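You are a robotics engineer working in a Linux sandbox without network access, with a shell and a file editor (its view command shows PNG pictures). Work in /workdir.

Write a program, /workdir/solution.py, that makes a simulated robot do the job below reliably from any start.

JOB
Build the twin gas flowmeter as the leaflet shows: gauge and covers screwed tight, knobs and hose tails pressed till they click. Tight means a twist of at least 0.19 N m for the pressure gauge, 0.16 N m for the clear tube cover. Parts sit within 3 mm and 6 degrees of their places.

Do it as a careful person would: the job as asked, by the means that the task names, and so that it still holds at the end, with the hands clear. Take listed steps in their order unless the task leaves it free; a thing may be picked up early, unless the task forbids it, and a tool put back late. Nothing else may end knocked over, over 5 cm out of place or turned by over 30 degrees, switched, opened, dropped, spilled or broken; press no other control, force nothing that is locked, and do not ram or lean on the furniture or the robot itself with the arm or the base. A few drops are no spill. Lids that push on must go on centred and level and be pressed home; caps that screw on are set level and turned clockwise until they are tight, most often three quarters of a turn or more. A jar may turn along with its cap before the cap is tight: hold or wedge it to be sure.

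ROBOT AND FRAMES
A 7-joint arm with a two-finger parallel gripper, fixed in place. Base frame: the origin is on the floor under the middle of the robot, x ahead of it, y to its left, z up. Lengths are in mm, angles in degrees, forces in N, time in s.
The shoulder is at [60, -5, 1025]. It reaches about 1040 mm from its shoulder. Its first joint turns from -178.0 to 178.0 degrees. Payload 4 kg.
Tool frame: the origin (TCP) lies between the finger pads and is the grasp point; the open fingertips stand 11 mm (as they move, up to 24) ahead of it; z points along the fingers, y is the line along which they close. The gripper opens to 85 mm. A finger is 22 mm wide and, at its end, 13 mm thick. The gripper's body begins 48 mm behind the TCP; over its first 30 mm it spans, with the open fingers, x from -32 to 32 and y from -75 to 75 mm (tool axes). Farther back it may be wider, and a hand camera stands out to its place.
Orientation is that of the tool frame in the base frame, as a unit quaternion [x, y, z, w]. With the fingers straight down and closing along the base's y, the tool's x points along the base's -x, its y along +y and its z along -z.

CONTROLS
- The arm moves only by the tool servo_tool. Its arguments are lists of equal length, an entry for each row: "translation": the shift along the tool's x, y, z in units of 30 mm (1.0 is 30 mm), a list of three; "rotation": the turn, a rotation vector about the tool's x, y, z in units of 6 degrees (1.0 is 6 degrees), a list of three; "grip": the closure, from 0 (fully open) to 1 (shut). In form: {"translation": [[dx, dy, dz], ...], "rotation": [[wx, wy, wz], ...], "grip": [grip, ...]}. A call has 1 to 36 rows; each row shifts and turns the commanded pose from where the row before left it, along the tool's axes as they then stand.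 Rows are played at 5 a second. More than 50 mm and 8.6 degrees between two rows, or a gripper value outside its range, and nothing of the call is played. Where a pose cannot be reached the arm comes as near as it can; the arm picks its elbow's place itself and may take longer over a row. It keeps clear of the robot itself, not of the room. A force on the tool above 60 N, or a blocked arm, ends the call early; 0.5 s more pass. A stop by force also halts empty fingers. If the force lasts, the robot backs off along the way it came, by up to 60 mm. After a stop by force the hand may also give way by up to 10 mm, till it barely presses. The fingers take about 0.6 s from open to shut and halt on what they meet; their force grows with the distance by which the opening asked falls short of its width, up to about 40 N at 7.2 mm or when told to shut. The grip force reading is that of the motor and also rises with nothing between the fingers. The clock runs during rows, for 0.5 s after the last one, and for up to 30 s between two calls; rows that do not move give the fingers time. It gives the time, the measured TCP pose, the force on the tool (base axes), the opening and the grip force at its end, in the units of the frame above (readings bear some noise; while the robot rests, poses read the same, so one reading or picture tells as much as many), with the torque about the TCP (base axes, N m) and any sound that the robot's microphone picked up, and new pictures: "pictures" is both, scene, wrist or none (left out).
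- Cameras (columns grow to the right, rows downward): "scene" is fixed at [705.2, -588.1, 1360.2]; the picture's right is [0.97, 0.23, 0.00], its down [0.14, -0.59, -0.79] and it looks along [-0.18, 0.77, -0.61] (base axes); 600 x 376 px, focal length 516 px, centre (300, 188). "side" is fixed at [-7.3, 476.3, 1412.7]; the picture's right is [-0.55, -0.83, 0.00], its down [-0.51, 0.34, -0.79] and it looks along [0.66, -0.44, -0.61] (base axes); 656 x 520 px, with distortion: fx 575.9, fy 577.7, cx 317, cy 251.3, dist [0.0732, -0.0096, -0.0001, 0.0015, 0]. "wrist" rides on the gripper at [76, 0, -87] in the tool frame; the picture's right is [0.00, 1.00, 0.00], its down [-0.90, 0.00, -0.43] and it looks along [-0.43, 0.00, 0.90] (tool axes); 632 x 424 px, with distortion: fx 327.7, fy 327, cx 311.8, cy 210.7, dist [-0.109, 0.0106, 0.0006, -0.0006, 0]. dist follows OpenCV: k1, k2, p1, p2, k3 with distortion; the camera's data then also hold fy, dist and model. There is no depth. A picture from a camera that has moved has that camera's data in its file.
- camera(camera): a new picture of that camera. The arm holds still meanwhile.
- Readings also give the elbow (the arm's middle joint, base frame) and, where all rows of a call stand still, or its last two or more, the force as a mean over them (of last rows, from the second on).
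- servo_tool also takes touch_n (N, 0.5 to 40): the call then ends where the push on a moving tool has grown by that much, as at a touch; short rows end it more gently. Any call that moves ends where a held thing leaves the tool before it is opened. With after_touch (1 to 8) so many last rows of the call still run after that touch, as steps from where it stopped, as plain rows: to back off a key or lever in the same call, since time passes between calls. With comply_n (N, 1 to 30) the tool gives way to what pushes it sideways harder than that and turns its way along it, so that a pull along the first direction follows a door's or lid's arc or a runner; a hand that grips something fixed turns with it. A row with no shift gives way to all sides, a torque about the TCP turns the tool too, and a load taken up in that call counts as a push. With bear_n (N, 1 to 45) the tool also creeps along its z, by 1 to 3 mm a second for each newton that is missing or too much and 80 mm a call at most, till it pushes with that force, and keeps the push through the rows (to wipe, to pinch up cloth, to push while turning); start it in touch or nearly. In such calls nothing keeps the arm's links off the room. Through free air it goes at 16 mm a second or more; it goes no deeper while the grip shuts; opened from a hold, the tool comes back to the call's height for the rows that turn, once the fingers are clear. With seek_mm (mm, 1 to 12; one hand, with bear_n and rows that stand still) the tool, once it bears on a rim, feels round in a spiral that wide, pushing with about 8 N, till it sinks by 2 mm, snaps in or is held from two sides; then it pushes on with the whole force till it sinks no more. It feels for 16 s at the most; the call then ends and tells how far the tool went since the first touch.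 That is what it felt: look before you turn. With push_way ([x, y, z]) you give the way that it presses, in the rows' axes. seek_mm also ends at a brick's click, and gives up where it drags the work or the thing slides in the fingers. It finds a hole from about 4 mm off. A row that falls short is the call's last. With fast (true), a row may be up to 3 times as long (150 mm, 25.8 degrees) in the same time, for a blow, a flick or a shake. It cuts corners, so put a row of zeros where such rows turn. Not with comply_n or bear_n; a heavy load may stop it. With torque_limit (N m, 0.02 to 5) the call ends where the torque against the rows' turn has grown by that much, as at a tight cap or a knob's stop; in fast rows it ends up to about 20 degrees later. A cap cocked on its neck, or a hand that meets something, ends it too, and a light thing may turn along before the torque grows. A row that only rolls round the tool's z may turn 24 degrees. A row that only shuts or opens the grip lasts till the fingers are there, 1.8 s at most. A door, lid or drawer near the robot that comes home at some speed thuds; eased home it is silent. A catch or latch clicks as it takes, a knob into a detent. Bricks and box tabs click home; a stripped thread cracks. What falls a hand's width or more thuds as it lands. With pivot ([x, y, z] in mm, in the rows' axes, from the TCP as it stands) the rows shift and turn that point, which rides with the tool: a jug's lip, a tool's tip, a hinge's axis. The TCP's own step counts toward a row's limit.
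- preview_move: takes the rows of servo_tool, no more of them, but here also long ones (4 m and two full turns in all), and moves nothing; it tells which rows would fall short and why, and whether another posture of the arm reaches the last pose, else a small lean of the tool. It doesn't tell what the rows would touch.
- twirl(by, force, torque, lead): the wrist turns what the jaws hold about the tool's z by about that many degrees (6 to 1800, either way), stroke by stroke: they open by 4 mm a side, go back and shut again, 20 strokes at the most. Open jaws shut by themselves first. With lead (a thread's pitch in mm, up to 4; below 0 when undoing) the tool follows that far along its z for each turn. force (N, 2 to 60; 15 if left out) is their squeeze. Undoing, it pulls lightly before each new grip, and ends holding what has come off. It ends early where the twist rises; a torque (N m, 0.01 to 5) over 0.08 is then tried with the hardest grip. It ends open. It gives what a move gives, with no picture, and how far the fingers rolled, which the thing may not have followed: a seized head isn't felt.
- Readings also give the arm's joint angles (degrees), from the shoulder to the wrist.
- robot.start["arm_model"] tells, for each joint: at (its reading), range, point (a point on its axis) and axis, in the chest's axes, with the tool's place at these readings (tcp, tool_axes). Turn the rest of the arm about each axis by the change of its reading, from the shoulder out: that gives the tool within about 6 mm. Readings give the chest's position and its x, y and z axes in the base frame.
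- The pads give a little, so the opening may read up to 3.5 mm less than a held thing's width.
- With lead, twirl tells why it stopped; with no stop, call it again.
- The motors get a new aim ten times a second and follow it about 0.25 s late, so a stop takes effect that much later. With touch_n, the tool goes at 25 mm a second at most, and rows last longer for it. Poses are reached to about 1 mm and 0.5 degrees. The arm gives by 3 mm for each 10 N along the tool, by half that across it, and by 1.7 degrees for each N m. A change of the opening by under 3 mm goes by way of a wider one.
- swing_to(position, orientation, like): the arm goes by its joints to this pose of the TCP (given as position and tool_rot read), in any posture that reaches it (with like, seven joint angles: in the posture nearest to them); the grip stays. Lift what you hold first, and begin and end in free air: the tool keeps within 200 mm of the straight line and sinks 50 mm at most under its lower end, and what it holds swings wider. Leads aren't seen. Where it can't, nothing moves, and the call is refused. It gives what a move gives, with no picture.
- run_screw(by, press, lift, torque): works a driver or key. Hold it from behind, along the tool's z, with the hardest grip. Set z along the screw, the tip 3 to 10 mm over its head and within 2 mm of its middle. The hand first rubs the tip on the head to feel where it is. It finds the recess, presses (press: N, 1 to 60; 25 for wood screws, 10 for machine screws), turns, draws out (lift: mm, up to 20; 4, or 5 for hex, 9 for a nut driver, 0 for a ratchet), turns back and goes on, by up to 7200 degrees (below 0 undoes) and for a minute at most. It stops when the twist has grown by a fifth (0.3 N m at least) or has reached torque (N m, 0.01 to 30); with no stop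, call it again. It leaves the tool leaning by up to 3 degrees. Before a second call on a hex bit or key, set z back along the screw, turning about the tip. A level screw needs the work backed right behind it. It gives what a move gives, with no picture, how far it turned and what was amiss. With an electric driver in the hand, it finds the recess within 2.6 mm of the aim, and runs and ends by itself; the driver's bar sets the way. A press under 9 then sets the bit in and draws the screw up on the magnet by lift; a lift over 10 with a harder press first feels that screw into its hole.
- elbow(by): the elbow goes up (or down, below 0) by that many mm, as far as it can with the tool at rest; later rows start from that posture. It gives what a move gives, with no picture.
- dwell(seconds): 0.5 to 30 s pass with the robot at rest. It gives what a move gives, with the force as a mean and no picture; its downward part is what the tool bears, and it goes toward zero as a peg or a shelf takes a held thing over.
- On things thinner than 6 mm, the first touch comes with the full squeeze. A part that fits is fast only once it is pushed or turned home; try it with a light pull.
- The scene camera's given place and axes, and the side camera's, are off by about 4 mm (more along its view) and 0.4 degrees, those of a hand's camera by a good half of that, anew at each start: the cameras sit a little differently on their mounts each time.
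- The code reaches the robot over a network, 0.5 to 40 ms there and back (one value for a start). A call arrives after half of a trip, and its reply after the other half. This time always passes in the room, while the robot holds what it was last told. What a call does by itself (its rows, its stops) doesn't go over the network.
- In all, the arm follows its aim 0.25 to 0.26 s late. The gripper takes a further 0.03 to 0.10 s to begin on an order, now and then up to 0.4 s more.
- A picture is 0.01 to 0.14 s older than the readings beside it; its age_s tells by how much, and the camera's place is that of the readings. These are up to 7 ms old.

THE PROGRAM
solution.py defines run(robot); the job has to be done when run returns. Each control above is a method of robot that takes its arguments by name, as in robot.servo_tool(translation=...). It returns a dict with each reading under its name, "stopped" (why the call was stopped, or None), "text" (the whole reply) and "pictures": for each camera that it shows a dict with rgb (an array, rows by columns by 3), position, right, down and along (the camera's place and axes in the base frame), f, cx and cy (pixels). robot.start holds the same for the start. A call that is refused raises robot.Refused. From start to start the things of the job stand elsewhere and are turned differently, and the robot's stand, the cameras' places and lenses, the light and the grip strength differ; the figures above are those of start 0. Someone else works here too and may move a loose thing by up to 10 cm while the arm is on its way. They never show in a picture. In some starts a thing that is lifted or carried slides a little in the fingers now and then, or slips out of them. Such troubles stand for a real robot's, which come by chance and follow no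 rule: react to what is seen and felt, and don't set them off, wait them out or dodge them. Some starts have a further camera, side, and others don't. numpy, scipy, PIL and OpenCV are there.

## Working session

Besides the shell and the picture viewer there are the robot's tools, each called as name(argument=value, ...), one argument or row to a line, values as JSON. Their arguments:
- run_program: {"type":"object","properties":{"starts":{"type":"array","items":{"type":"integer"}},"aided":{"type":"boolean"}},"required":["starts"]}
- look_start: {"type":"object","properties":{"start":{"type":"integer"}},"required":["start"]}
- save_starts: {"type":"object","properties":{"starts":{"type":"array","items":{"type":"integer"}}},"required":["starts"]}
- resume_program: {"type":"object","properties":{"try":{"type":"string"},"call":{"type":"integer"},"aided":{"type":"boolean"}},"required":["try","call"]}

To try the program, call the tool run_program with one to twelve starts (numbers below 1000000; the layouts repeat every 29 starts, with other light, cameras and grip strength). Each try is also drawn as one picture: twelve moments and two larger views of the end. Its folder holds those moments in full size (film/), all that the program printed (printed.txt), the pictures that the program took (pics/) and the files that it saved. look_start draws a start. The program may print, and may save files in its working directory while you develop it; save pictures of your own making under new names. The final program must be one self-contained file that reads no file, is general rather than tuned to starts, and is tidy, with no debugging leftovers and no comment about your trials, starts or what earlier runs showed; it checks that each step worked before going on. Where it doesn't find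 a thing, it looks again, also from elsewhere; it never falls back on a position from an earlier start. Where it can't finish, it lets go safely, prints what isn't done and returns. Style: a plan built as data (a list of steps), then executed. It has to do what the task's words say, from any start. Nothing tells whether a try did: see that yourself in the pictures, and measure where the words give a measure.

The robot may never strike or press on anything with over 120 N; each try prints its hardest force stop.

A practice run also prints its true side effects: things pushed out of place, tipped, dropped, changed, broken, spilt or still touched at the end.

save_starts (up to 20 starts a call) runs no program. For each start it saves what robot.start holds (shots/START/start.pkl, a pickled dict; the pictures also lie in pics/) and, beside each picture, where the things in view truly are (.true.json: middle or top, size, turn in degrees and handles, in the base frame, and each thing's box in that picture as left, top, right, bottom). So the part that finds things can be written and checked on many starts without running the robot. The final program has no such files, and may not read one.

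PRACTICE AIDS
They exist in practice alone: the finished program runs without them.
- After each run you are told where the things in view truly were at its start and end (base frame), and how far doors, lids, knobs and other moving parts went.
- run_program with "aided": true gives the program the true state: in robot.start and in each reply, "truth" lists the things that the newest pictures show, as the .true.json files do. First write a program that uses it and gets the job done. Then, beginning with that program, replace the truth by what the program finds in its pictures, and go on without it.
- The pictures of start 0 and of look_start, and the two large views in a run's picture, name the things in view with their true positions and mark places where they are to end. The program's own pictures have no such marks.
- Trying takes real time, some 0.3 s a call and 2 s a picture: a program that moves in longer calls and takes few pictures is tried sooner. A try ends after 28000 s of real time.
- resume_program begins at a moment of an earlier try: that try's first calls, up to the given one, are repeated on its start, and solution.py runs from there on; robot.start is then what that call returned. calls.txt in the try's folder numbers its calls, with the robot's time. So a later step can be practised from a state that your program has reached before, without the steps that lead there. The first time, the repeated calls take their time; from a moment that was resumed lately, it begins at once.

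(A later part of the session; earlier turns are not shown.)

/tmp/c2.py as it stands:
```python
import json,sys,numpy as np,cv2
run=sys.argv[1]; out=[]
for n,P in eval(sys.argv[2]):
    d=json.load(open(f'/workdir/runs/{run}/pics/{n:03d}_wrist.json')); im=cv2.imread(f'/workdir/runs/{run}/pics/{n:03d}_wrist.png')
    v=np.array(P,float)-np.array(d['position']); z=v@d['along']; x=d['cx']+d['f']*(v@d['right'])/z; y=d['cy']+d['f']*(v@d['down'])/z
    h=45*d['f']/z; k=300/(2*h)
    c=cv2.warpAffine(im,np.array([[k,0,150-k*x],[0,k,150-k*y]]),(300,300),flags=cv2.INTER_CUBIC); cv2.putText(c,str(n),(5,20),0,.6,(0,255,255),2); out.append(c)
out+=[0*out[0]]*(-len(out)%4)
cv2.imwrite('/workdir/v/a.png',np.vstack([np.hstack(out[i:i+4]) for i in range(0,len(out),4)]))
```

View /workdir/v/a.png

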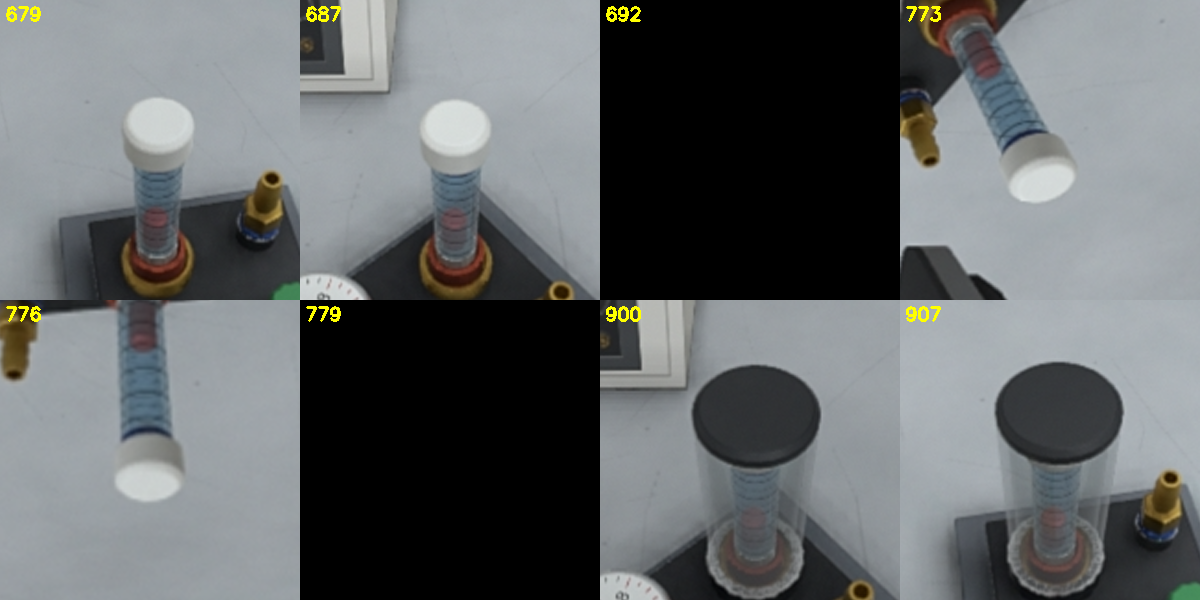

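```bash
cd /workdir; ls runs/037_start259/pics | grep -E '^(4[4-9]|5[0-2])' | grep png | tr '\n' ' '; python /tmp/c2.py 037_start259 "[(n,(705,169,820)) for n in (462,465,498,502,505)]"; cat runs/037_start259/printed.txt; sed -n 435,530p runs/037_start259/calls.txt | cut -c1-220
```

```text
462_wrist.png 465_wrist.png 475_wrist.png 477_wrist.png 479_wrist.png 481_wrist.png 483_wrist.png 485_wrist.png 487_wrist.png 489_wrist.png 491_wrist.png 493_wrist.png 498_wrist.png 502_wrist.png 505_wrist.png 520_wrist.png 523_wrist.png 526_wrist.png stand the left scale tube in its cup: the scale tube does not sit in its place
The flowmeter is built.
435 808.3 s camera
436 810.2 s servo_tool
437 810.3 s camera
438 812.2 s servo_tool
439 812.3 s camera
440 814.2 s servo_tool
441 814.2 s camera
442 819.2 s servo_tool
443 819.2 s camera
444 822.0 s servo_tool
445 822.0 s camera
446 824.8 s servo_tool
447 824.8 s camera
448 832.2 s servo_tool
449 836.6 s elbow
450 837.4 s servo_tool
451 837.4 s camera
452 839.2 s servo_tool
453 843.5 s servo_tool
454 844.9 s servo_tool
455 844.9 s camera
456 849.1 s servo_tool
457 849.8 s servo_tool
458 849.9 s camera
459 851.5 s servo_tool
460 852.3 s servo_tool
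461 854.6 s servo_tool
462 855.9 s servo_tool
463 856.9 s servo_tool
464 857.6 s servo_tool
465 859.0 s servo_tool
466 860.2 s servo_tool
467 862.3 s servo_tool
468 864.1 s servo_tool
469 865.4 s servo_tool
470 866.6 s servo_tool
471 870.1 s servo_tool
472 871.2 s servo_tool
473 871.2 s camera
474 874.0 s servo_tool
475 874.7 s servo_tool
476 874.8 s camera
477 879.7 s servo_tool
478 880.7 s servo_tool
479 880.7 s camera
480 882.3 s servo_tool
481 883.5 s servo_tool
482 884.2 s servo_tool
483 885.2 s servo_tool
484 887.5 s servo_tool
485 888.8 s servo_tool
486 889.8 s servo_tool
487 890.5 s servo_tool
488 891.9 s servo_tool
489 893.8 s servo_tool
490 895.9 s servo_tool
491 899.2 s servo_tool
492 900.0 s servo_tool
493 901.5 s servo_tool
494 903.6 s servo_tool
495 904.6 s servo_tool
496 905.5 s servo_tool
497 906.2 s servo_tool
498 910.0 s servo_tool
499 912.5 s servo_tool
500 913.8 s servo_tool
501 915.2 s servo_tool
502 916.4 s servo_tool
503 921.5 s servo_tool
504 925.5 s elbow
505 927.0 s servo_tool
506 927.0 s camera
507 928.5 s servo_tool
508 933.0 s servo_tool
509 933.8 s servo_tool
510 934.9 s servo_tool
511 935.0 s camera
512 942.5 s servo_tool
513 943.9 s elbow
514 944.7 s servo_tool
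515 946.4 s servo_tool
516 946.4 s camera
517 948.8 s servo_tool
518 950.1 s servo_tool
519 951.6 s servo_tool
520 953.9 s servo_tool
521 955.5 s servo_tool
522 956.2 s servo_tool
523 957.1 s servo_tool
524 958.5 s servo_tool
525 959.6 s servo_tool
526 961.6 s servo_tool
527 964.4 s servo_tool
528 965.1 s servo_tool
529 966.2 s servo_tool
530 967.2 s servo_tool
```

View /workdir/v/a.png

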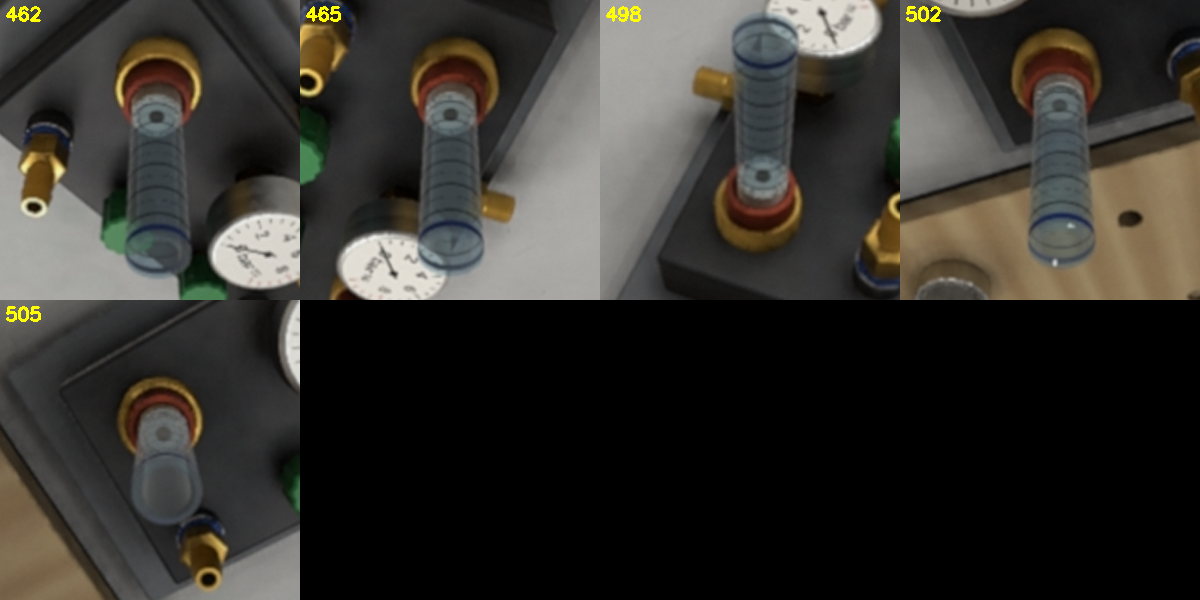

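run_program(
  starts=[266,267,268,269,270,271,272,273,274,275],
)

```text
start 266: the program ran to its end; ended at 1508 s after 804 calls; force stops 0; side effects: none; picture: runs/038_start266/film.png
truly, at the start (base frame, mm): gas block middle [708.0, 44.0, 768.0], turned 3.0 degrees; rubber seal cup middle [521.0, 375.0, 769.0], turned 13.0 degrees; scale tube middle [552.0, 342.0, 784.0], turned -45.0 degrees; red float middle [335.0, 180.0, 749.0], turned 167.0 degrees; white tube stopper middle [458.0, 58.0, 750.0], turned 104.0 degrees; rubber seal cup middle [351.0, 264.0, 769.0], turned -174.0 degrees; scale tube middle [597.0, 297.0, 784.0], turned -45.0 degrees; red float middle [458.0, 109.0, 749.0], turned 44.0 degrees; white tube stopper middle [430.0, 64.0, 750.0], turned -18.0 degrees; pressure gauge middle [442.0, 187.0, 776.0], turned -45.0 degrees; clear tube cover middle [457.0, 356.0, 811.0], turned -153.0 degrees; green valve knob middle [434.0, 269.0, 769.0], turned -166.0 degrees; brass hose tail middle [388.0, 117.0, 760.0], turned 88.0 degrees; clear tube cover middle [558.0, 187.0, 811.0], turned 147.0 degrees; green valve knob middle [522.0, 129.0, 769.0], turned 81.0 degrees; brass hose tail middle [298.0, 296.0, 760.0], turned -48.0 degrees
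truly, at the end (base frame, mm): gas block middle [708.0, 44.0, 768.0], turned 3.0 degrees; rubber seal cup middle [769.0, 61.0, 788.0], turned -140.0 degrees; scale tube middle [646.0, 54.0, 823.0], turned -75.0 degrees; red float middle [769.0, 62.0, 812.0], turned 10.0 degrees; white tube stopper middle [769.0, 61.0, 865.0], turned -44.0 degrees; rubber seal cup middle [646.0, 54.0, 788.0], turned 150.0 degrees; scale tube middle [769.0, 62.0, 823.0], turned -69.0 degrees; red float middle [646.0, 53.0, 812.0], turned 12.0 degrees; white tube stopper middle [646.0, 54.0, 865.0], turned -8.0 degrees; pressure gauge middle [707.0, 57.0, 803.0], turned -65.0 degrees; clear tube cover middle [769.0, 61.0, 831.0], turned 131.0 degrees; green valve knob middle [735.0, 14.0, 794.0], turned 146.0 degrees; brass hose tail middle [640.0, 8.0, 802.0], turned 70.0 degrees; clear tube cover middle [645.0, 54.0, 831.0], turned 136.0 degrees; green valve knob middle [685.0, 11.0, 794.0], turned 47.0 degrees; brass hose tail middle [780.0, 16.0, 802.0], turned 16.0 degrees
The flowmeter is built.

start 267: the program ran to its end; ended at 1353 s after 757 calls; force stops 0; side effects: none; picture: runs/038_start267/film.png
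truly, at the start (base frame, mm): gas block middle [718.0, 37.0, 768.0], turned -176.0 degrees; rubber seal cup middle [520.0, 147.0, 769.0], turned 132.0 degrees; scale tube middle [554.0, 393.0, 784.0], turned -44.0 degrees; red float middle [602.0, 130.0, 749.0], turned -141.0 degrees; white tube stopper middle [459.0, 142.0, 750.0], turned 140.0 degrees; rubber seal cup middle [622.0, 264.0, 769.0], turned -157.0 degrees; scale tube middle [600.0, 348.0, 784.0], turned -44.0 degrees; red float middle [389.0, 168.0, 749.0], turned 8.0 degrees; white tube stopper middle [651.0, 398.0, 750.0], turned -154.0 degrees; pressure gauge middle [448.0, 235.0, 776.0], turned -44.0 degrees; clear tube cover middle [522.0, 434.0, 811.0], turned -150.0 degrees; green valve knob middle [508.0, 222.0, 769.0], turned 137.0 degrees; brass hose tail middle [351.0, 205.0, 760.0], turned -117.0 degrees; clear tube cover middle [544.0, 308.0, 811.0], turned 137.0 degrees; green valve knob middle [553.0, 248.0, 769.0], turned -137.0 degrees; brass hose tail middle [741.0, 229.0, 760.0], turned -26.0 degrees
truly, at the end (base frame, mm): gas block middle [718.0, 37.0, 768.0], turned -175.0 degrees; rubber seal cup middle [658.0, 19.0, 788.0], turned 116.0 degrees; scale tube middle [657.0, 19.0, 823.0], turned -154.0 degrees; red float middle [781.0, 29.0, 812.0], turned -117.0 degrees; white tube stopper middle [657.0, 19.0, 865.0], turned -129.0 degrees; rubber seal cup middle [782.0, 29.0, 788.0], turned 120.0 degrees; scale tube middle [781.0, 29.0, 823.0], turned -74.0 degrees; red float middle [657.0, 20.0, 812.0], turned 7.0 degrees; white tube stopper middle [782.0, 28.0, 865.0], turned 174.0 degrees; pressure gauge middle [719.0, 24.0, 803.0], turned -67.0 degrees; clear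 tube cover middle [781.0, 29.0, 831.0], turned 144.0 degrees; green valve knob middle [691.0, 67.0, 794.0], turned 86.0 degrees; brass hose tail middle [646.0, 63.0, 802.0], turned -147.0 degrees; clear tube cover middle [658.0, 19.0, 831.0], turned 141.0 degrees; green valve knob middle [741.0, 71.0, 794.0], turned 177.0 degrees; brass hose tail middle [786.0, 74.0, 802.0], turned -39.0 degrees
The flowmeter is built.

start 268: the program ran to its end; ended at 1848 s after 951 calls; force stops 0; side effects: none; picture: runs/038_start268/film.png
truly, at the start (base frame, mm): gas block middle [827.0, 148.0, 768.0], turned 16.0 degrees; rubber seal cup middle [631.0, 390.0, 769.0], turned -57.0 degrees; scale tube middle [551.0, 484.0, 784.0], turned -45.0 degrees; red float middle [429.0, 542.0, 749.0], turned 126.0 degrees; white tube stopper middle [525.0, 592.0, 750.0], turned -48.0 degrees; rubber seal cup middle [509.0, 260.0, 769.0], turned -79.0 degrees; scale tube middle [597.0, 439.0, 784.0], turned -45.0 degrees; red float middle [610.0, 270.0, 749.0], turned 103.0 degrees; white tube stopper middle [373.0, 260.0, 750.0], turned 66.0 degrees; pressure gauge middle [442.0, 329.0, 776.0], turned -45.0 degrees; clear tube cover middle [420.0, 436.0, 811.0], turned 17.0 degrees; green valve knob middle [479.0, 540.0, 769.0], turned -58.0 degrees; brass hose tail middle [444.0, 198.0, 760.0], turned 73.0 degrees; clear tube cover middle [514.0, 394.0, 811.0], turned 178.0 degrees; green valve knob middle [564.0, 345.0, 769.0], turned 64.0 degrees; brass hose tail middle [340.0, 477.0, 760.0], turned -140.0 degrees
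truly, at the end (base frame, mm): gas block middle [827.0, 148.0, 768.0], turned 16.0 degrees; rubber seal cup middle [882.0, 178.0, 788.0], turned -124.0 degrees; scale tube middle [763.0, 144.0, 823.0], turned -78.0 degrees; red float middle [883.0, 179.0, 812.0], turned -9.0 degrees; white tube stopper middle [883.0, 179.0, 865.0], turned 174.0 degrees; rubber seal cup middle [763.0, 144.0, 788.0], turned -35.0 degrees; scale tube middle [882.0, 179.0, 823.0], turned -122.0 degrees; red float middle [764.0, 144.0, 812.0], turned 134.0 degrees; white tube stopper middle [764.0, 144.0, 865.0], turned 142.0 degrees; pressure gauge middle [823.0, 161.0, 803.0], turned -77.0 degrees; clear tube cover middle [763.0, 143.0, 831.0], turned 32.0 degrees; green valve knob middle [859.0, 125.0, 794.0], turned -88.0 degrees; brass hose tail middle [768.0, 98.0, 802.0], turned 144.0 degrees; clear tube cover middle [882.0, 178.0, 831.0], turned -140.0 degrees; green valve knob middle [811.0, 110.0, 794.0], turned 17.0 degrees; brass hose tail middle [903.0, 137.0, 802.0], turned -140.0 degrees
The flowmeter is built.

start 269: the program ran to its end; ended at 1622 s after 928 calls; force stops 0; side effects: none; picture: runs/038_start269/film.png
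truly, at the start (base frame, mm): gas block middle [650.0, 44.0, 768.0], turned -122.0 degrees; rubber seal cup middle [363.0, 451.0, 769.0], turned 25.0 degrees; scale tube middle [453.0, 446.0, 784.0], turned -48.0 degrees; red float middle [462.0, 188.0, 749.0], turned 126.0 degrees; white tube stopper middle [251.0, 479.0, 750.0], turned 68.0 degrees; rubber seal cup middle [400.0, 254.0, 769.0], turned -29.0 degrees; scale tube middle [496.0, 399.0, 784.0], turned -48.0 degrees; red float middle [644.0, 227.0, 749.0], turned -7.0 degrees; white tube stopper middle [582.0, 442.0, 750.0], turned -164.0 degrees; pressure gauge middle [336.0, 297.0, 776.0], turned -48.0 degrees; clear tube cover middle [405.0, 495.0, 811.0], turned -48.0 degrees; green valve knob middle [272.0, 404.0, 769.0], turned -73.0 degrees; brass hose tail middle [206.0, 312.0, 760.0], turned 147.0 degrees; clear tube cover middle [492.0, 306.0, 811.0], turned 150.0 degrees; green valve knob middle [313.0, 374.0, 769.0], turned -138.0 degrees; brass hose tail middle [727.0, 248.0, 760.0], turned 123.0 degrees
truly, at the end (base frame, mm): gas block middle [650.0, 44.0, 768.0], turned -122.0 degrees; rubber seal cup middle [694.0, 89.0, 788.0], turned -5.0 degrees; scale tube middle [628.0, -15.0, 823.0], turned -143.0 degrees; red float middle [628.0, -16.0, 812.0], turned 144.0 degrees; white tube stopper middle [628.0, -16.0, 865.0], turned -2.0 degrees; rubber seal cup middle [628.0, -15.0, 788.0], turned -63.0 degrees; scale tube middle [694.0, 89.0, 823.0], turned -82.0 degrees; red float middle [694.0, 89.0, 812.0], turned -27.0 degrees; white tube stopper middle [694.0, 89.0, 865.0], turned 150.0 degrees; pressure gauge middle [662.0, 37.0, 803.0], turned 74.0 degrees; clear tube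 cover middle [695.0, 89.0, 831.0], turned -90.0 degrees; green valve knob middle [611.0, 40.0, 794.0], turned -131.0 degrees; brass hose tail middle [661.0, 120.0, 802.0], turned 93.0 degrees; clear tube cover middle [629.0, -15.0, 831.0], turned 116.0 degrees; green valve knob middle [637.0, 82.0, 794.0], turned 144.0 degrees; brass hose tail middle [587.0, 2.0, 802.0], turned -119.0 degrees
screw the pressure gauge tight: the pressure gauge slipped out of the fingers
press the left hose tail till it clicks: the hose tail slipped out of the fingers
The flowmeter is built.

start 270: the program ran to its end; ended at 1999 s after 1013 calls; force stops 0; side effects: none; picture: runs/038_start270/film.png
truly, at the start (base frame, mm): gas block middle [808.0, 169.0, 768.0], turned -116.0 degrees; rubber seal cup middle [558.0, 289.0, 769.0], turned 126.0 degrees; scale tube middle [599.0, 445.0, 784.0], turned -47.0 degrees; red float middle [711.0, 314.0, 749.0], turned -8.0 degrees; white tube stopper middle [763.0, 388.0, 750.0], turned -73.0 degrees; rubber seal cup middle [556.0, 376.0, 769.0], turned 154.0 degrees; scale tube middle [642.0, 398.0, 784.0], turned -47.0 degrees; red float middle [321.0, 300.0, 749.0], turned -123.0 degrees; white tube stopper middle [512.0, 160.0, 750.0], turned -11.0 degrees; pressure gauge middle [483.0, 295.0, 776.0], turned -47.0 degrees; clear tube cover middle [514.0, 442.0, 811.0], turned -154.0 degrees; green valve knob middle [406.0, 369.0, 769.0], turned -47.0 degrees; brass hose tail middle [330.0, 434.0, 760.0], turned -101.0 degrees; clear tube cover middle [611.0, 337.0, 811.0], turned 23.0 degrees; green valve knob middle [551.0, 212.0, 769.0], turned -47.0 degrees; brass hose tail middle [697.0, 58.0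, 760.0], turned -6.0 degrees
truly, at the end (base frame, mm): gas block middle [808.0, 168.0, 768.0], turned -116.0 degrees; rubber seal cup middle [793.0, 107.0, 788.0], turned 57.0 degrees; scale tube middle [793.0, 107.0, 823.0], turned -63.0 degrees; red float middle [848.0, 217.0, 812.0], turned 111.0 degrees; white tube stopper middle [849.0, 217.0, 865.0], turned -116.0 degrees; rubber seal cup middle [848.0, 217.0, 788.0], turned 65.0 degrees; scale tube middle [848.0, 217.0, 823.0], turned -11.0 degrees; red float middle [793.0, 107.0, 812.0], turned -48.0 degrees; white tube stopper middle [794.0, 107.0, 865.0], turned 99.0 degrees; pressure gauge middle [821.0, 162.0, 803.0], turned 10.0 degrees; clear tube cover middle [848.0, 218.0, 831.0], turned -103.0 degrees; green valve knob middle [791.0, 205.0, 794.0], turned 157.0 degrees; brass hose tail middle [811.0, 245.0, 802.0], turned -64.0 degrees; clear tube cover middle [793.0, 107.0, 831.0], turned 48.0 degrees; green valve knob middle [769.0, 160.0, 794.0], turned -93.0 degrees; brass hose tail middle [749.0, 120.0, 802.0], turned -2.0 degrees
press the right valve knob till it clicks: the valve knob is no longer where it was
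The flowmeter is built.

start 271: the program ran to its end; ended at 1547 s after 784 calls; force stops 0; side effects: none; picture: runs/038_start271/film.png
truly, at the start (base frame, mm): gas block middle [742.0, 98.0, 768.0], turned -132.0 degrees; rubber seal cup middle [641.0, 330.0, 769.0], turned -25.0 degrees; scale tube middle [538.0, 415.0, 784.0], turned -41.0 degrees; red float middle [560.0, 175.0, 749.0], turned -42.0 degrees; white tube stopper middle [723.0, 238.0, 750.0], turned 40.0 degrees; rubber seal cup middle [410.0, 331.0, 769.0], turned 110.0 degrees; scale tube middle [587.0, 373.0, 784.0], turned -41.0 degrees; red float middle [298.0, 298.0, 749.0], turned -53.0 degrees; white tube stopper middle [645.0, 154.0, 750.0], turned 45.0 degrees; pressure gauge middle [439.0, 253.0, 776.0], turned -41.0 degrees; clear tube cover middle [418.0, 402.0, 811.0], turned 118.0 degrees; green valve knob middle [467.0, 201.0, 769.0], turned 58.0 degrees; brass hose tail middle [490.0, 80.0, 760.0], turned 164.0 degrees; clear tube cover middle [511.0, 253.0, 811.0], turned -44.0 degrees; green valve knob middle [575.0, 250.0, 769.0], turned -126.0 degrees; brass hose tail middle [569.0, 524.0, 760.0], turned -103.0 degrees
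truly, at the end (base frame, mm): gas block middle [743.0, 98.0, 768.0], turned -132.0 degrees; rubber seal cup middle [795.0, 135.0, 788.0], turned -12.0 degrees; scale tube middle [710.0, 43.0, 823.0], turned -78.0 degrees; red float middle [795.0, 135.0, 812.0], turned 96.0 degrees; white tube stopper middle [795.0, 135.0, 865.0], turned 31.0 degrees; rubber seal cup middle [710.0, 43.0, 788.0], turned 54.0 degrees; scale tube middle [795.0, 135.0, 823.0], turned -66.0 degrees; red float middle [710.0, 43.0, 812.0], turned -106.0 degrees; white tube stopper middle [710.0, 43.0, 865.0], turned 35.0 degrees; pressure gauge middle [753.0, 89.0, 803.0], turned -2.0 degrees; clear tube cover middle [794.0, 135.0, 831.0], turned 26.0 degrees; green valve knob middle [702.0, 101.0, 794.0], turned -4.0 degrees; brass hose tail middle [672.0, 68.0, 802.0], turned 161.0 degrees; clear tube cover middle [711.0, 43.0, 831.0], turned -63.0 degrees; green valve knob middle [736.0, 138.0, 794.0], turned 41.0 degrees; brass hose tail middle [766.0, 171.0, 802.0], turned -136.0 degrees
The flowmeter is built.

start 272: the program ran to its end; ended at 1456 s after 841 calls; force stops 0; side effects: none; picture: runs/038_start272/film.png
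truly, at the start (base frame, mm): gas block middle [660.0, 61.0, 768.0], turned 9.0 degrees; rubber seal cup middle [302.0, 360.0, 769.0], turned 122.0 degrees; scale tube middle [453.0, 461.0, 784.0], turned -45.0 degrees; red float middle [508.0, 256.0, 749.0], turned 58.0 degrees; white tube stopper middle [445.0, 539.0, 750.0], turned 5.0 degrees; rubber seal cup middle [339.0, 388.0, 769.0], turned -61.0 degrees; scale tube middle [499.0, 416.0, 784.0], turned -45.0 degrees; red float middle [349.0, 583.0, 749.0], turned -98.0 degrees; white tube stopper middle [658.0, 294.0, 750.0], turned -10.0 degrees; pressure gauge middle [345.0, 305.0, 776.0], turned -45.0 degrees; clear tube cover middle [361.0, 482.0, 811.0], turned 56.0 degrees; green valve knob middle [420.0, 426.0, 769.0], turned 149.0 degrees; brass hose tail middle [227.0, 280.0, 760.0], turned 81.0 degrees; clear tube cover middle [525.0, 341.0, 811.0], turned -145.0 degrees; green valve knob middle [415.0, 294.0, 769.0], turned 109.0 degrees; brass hose tail middle [744.0, 259.0, 760.0], turned -34.0 degrees
truly, at the end (base frame, mm): gas block middle [660.0, 61.0, 768.0], turned 9.0 degrees; rubber seal cup middle [596.0, 64.0, 788.0], turned 71.0 degrees; scale tube middle [596.0, 64.0, 823.0], turned -88.0 degrees; red float middle [595.0, 64.0, 812.0], turned 0.0 degrees; white tube stopper middle [596.0, 64.0, 865.0], turned -28.0 degrees; rubber seal cup middle [719.0, 83.0, 788.0], turned -109.0 degrees; scale tube middle [719.0, 83.0, 823.0], turned -80.0 degrees; red float middle [718.0, 83.0, 812.0], turned -153.0 degrees; white tube stopper middle [719.0, 83.0, 865.0], turned -29.0 degrees; pressure gauge middle [658.0, 74.0, 803.0], turned -78.0 degrees; clear tube cover middle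 [597.0, 64.0, 831.0], turned 9.0 degrees; green valve knob middle [690.0, 33.0, 794.0], turned 37.0 degrees; brass hose tail middle [596.0, 19.0, 802.0], turned 22.0 degrees; clear tube cover middle [719.0, 84.0, 831.0], turned -169.0 degrees; green valve knob middle [640.0, 26.0, 794.0], turned 87.0 degrees; brass hose tail middle [734.0, 40.0, 802.0], turned -45.0 degrees
drop the right float into its tube: the float slipped out of the fingers
The flowmeter is built.

start 273: the program ran to its end; ended at 1579 s after 870 calls; force stops 0; side effects: none; picture: runs/038_start273/film.png
truly, at the start (base frame, mm): gas block middle [736.0, -71.0, 768.0], turned -68.0 degrees; rubber seal cup middle [492.0, 83.0, 769.0], turned 92.0 degrees; scale tube middle [559.0, 303.0, 784.0], turned -42.0 degrees; red float middle [545.0, 15.0, 749.0], turned -72.0 degrees; white tube stopper middle [814.0, 118.0, 750.0], turned -80.0 degrees; rubber seal cup middle [561.0, 74.0, 769.0], turned -34.0 degrees; scale tube middle [606.0, 260.0, 784.0], turned -42.0 degrees; red float middle [540.0, 445.0, 749.0], turned -50.0 degrees; white tube stopper middle [781.0, 225.0, 750.0], turned -144.0 degrees; pressure gauge middle [456.0, 143.0, 776.0], turned -42.0 degrees; clear tube cover middle [488.0, 281.0, 811.0], turned 61.0 degrees; green valve knob middle [382.0, 250.0, 769.0], turned -48.0 degrees; brass hose tail middle [827.0, 199.0, 760.0], turned 137.0 degrees; clear tube cover middle [578.0, 192.0, 811.0], turned -123.0 degrees; green valve knob middle [521.0, 131.0, 769.0], turned -101.0 degrees; brass hose tail middle [510.0, -7.0, 760.0], turned -139.0 degrees
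truly, at the end (base frame, mm): gas block middle [736.0, -71.0, 768.0], turned -69.0 degrees; rubber seal cup middle [771.0, -124.0, 788.0], turned -21.0 degrees; scale tube middle [771.0, -124.0, 823.0], turned -54.0 degrees; red float middle [771.0, -123.0, 812.0], turned 2.0 degrees; white tube stopper middle [772.0, -124.0, 865.0], turned -67.0 degrees; rubber seal cup middle [726.0, -9.0, 788.0], turned -42.0 degrees; scale tube middle [726.0, -8.0, 823.0], turned -71.0 degrees; red float middle [727.0, -8.0, 812.0], turned -113.0 degrees; white tube stopper middle [726.0, -9.0, 865.0], turned -163.0 degrees; pressure gauge middle [748.0, -66.0, 803.0], turned 53.0 degrees; clear tube cover middle [771.0, -124.0, 831.0], turned -36.0 degrees; green valve knob middle [716.0, -106.0, 794.0], turned -91.0 degrees; brass hose tail middle [681.0, -17.0, 802.0], turned 71.0 degrees; clear tube cover middle [726.0, -8.0, 831.0], turned -138.0 degrees; green valve knob middle [697.0, -59.0, 794.0], turned -118.0 degrees; brass hose tail middle [732.0, -148.0, 802.0], turned 120.0 degrees
The flowmeter is built.

start 274: the program ran to its end; ended at 1709 s after 903 calls; force stops 0; side effects: none; picture: runs/038_start274/film.png
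truly, at the start (base frame, mm): gas block middle [782.0, 125.0, 768.0], turned -40.0 degrees; rubber seal cup middle [510.0, 390.0, 769.0], turned 6.0 degrees; scale tube middle [551.0, 413.0, 784.0], turned -45.0 degrees; red float middle [558.0, 134.0, 749.0], turned -84.0 degrees; white tube stopper middle [460.0, 150.0, 750.0], turned -62.0 degrees; rubber seal cup middle [522.0, 226.0, 769.0], turned -109.0 degrees; scale tube middle [597.0, 368.0, 784.0], turned -45.0 degrees; red float middle [585.0, 43.0, 749.0], turned 177.0 degrees; white tube stopper middle [315.0, 362.0, 750.0], turned -11.0 degrees; pressure gauge middle [442.0, 258.0, 776.0], turned -45.0 degrees; clear tube cover middle [501.0, 459.0, 811.0], turned -45.0 degrees; green valve knob middle [460.0, 424.0, 769.0], turned 158.0 degrees; brass hose tail middle [629.0, 419.0, 760.0], turned 49.0 degrees; clear tube cover middle [596.0, 281.0, 811.0], turned -166.0 degrees; green valve knob middle [515.0, 283.0, 769.0], turned -118.0 degrees; brass hose tail middle [648.0, 92.0, 760.0], turned 0.0 degrees
truly, at the end (base frame, mm): gas block middle [782.0, 125.0, 768.0], turned -40.0 degrees; rubber seal cup middle [742.0, 175.0, 788.0], turned -43.0 degrees; scale tube middle [742.0, 174.0, 823.0], turned -11.0 degrees; red float middle [742.0, 175.0, 812.0], turned -10.0 degrees; white tube stopper middle [839.0, 97.0, 865.0], turned 60.0 degrees; rubber seal cup middle [838.0, 97.0, 788.0], turned 140.0 degrees; scale tube middle [838.0, 97.0, 823.0], turned -28.0 degrees; red float middle [838.0, 97.0, 812.0], turned -129.0 degrees; white tube stopper middle [742.0, 175.0, 865.0], turned 54.0 degrees; pressure gauge middle [791.0, 135.0, 803.0], turned 16.0 degrees; clear tube cover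 middle [838.0, 96.0, 831.0], turned -63.0 degrees; green valve knob middle [781.0, 85.0, 794.0], turned 168.0 degrees; brass hose tail middle [708.0, 146.0, 802.0], turned 26.0 degrees; clear tube cover middle [743.0, 175.0, 831.0], turned -171.0 degrees; green valve knob middle [743.0, 117.0, 794.0], turned -125.0 degrees; brass hose tail middle [816.0, 56.0, 802.0], turned 55.0 degrees
drop the right float into its tube: the float is no longer where it was
The flowmeter is built.

start 275: the program ran to its end; ended at 1729 s after 939 calls; force stops 0; side effects: none; picture: runs/038_start275/film.png
truly, at the start (base frame, mm): gas block middle [701.0, 30.0, 768.0], turned 57.0 degrees; rubber seal cup middle [459.0, 350.0, 769.0], turned -31.0 degrees; scale tube middle [552.0, 342.0, 784.0], turned -45.0 degrees; red float middle [539.0, 420.0, 749.0], turned -36.0 degrees; white tube stopper middle [448.0, 409.0, 750.0], turned -91.0 degrees; rubber seal cup middle [411.0, 304.0, 769.0], turned -86.0 degrees; scale tube middle [597.0, 297.0, 784.0], turned -45.0 degrees; red float middle [446.0, 108.0, 749.0], turned 8.0 degrees; white tube stopper middle [402.0, 431.0, 750.0], turned 100.0 degrees; pressure gauge middle [442.0, 187.0, 776.0], turned -45.0 degrees; clear tube cover middle [501.0, 388.0, 811.0], turned -45.0 degrees; green valve knob middle [462.0, 279.0, 769.0], turned -142.0 degrees; brass hose tail middle [635.0, 477.0, 760.0], turned 65.0 degrees; clear tube cover middle [601.0, 215.0, 811.0], turned -3.0 degrees; green valve knob middle [641.0, 260.0, 769.0], turned 149.0 degrees; brass hose tail middle [723.0, 240.0, 760.0], turned -141.0 degrees
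truly, at the end (base frame, mm): gas block middle [701.0, 30.0, 768.0], turned 57.0 degrees; rubber seal cup middle [724.0, 90.0, 788.0], turned -47.0 degrees; scale tube middle [656.0, -15.0, 823.0], turned -51.0 degrees; red float middle [724.0, 90.0, 812.0], turned -71.0 degrees; white tube stopper middle [724.0, 89.0, 865.0], turned -163.0 degrees; rubber seal cup middle [656.0, -15.0, 788.0], turned -127.0 degrees; scale tube middle [724.0, 90.0, 823.0], turned -67.0 degrees; red float middle [655.0, -15.0, 812.0], turned 152.0 degrees; white tube stopper middle [656.0, -15.0, 865.0], turned 47.0 degrees; pressure gauge middle [690.0, 37.0, 803.0], turned -61.0 degrees; clear tube cover middle [656.0, -15.0, 831.0], turned -74.0 degrees; green valve knob middle [714.0, -8.0, 794.0], turned 153.0 degrees; brass hose tail middle [690.0, -46.0, 802.0], turned 17.0 degrees; clear tube cover middle [724.0, 89.0, 831.0], turned -12.0 degrees; green valve knob middle [741.0, 34.0, 794.0], turned 93.0 degrees; brass hose tail middle [766.0, 72.0, 802.0], turned -155.0 degrees
drop the right float into its tube: the tube cover slipped out of the fingers
put the stopper on the right tube: the stopper slipped out of the fingers
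The flowmeter is built.
```

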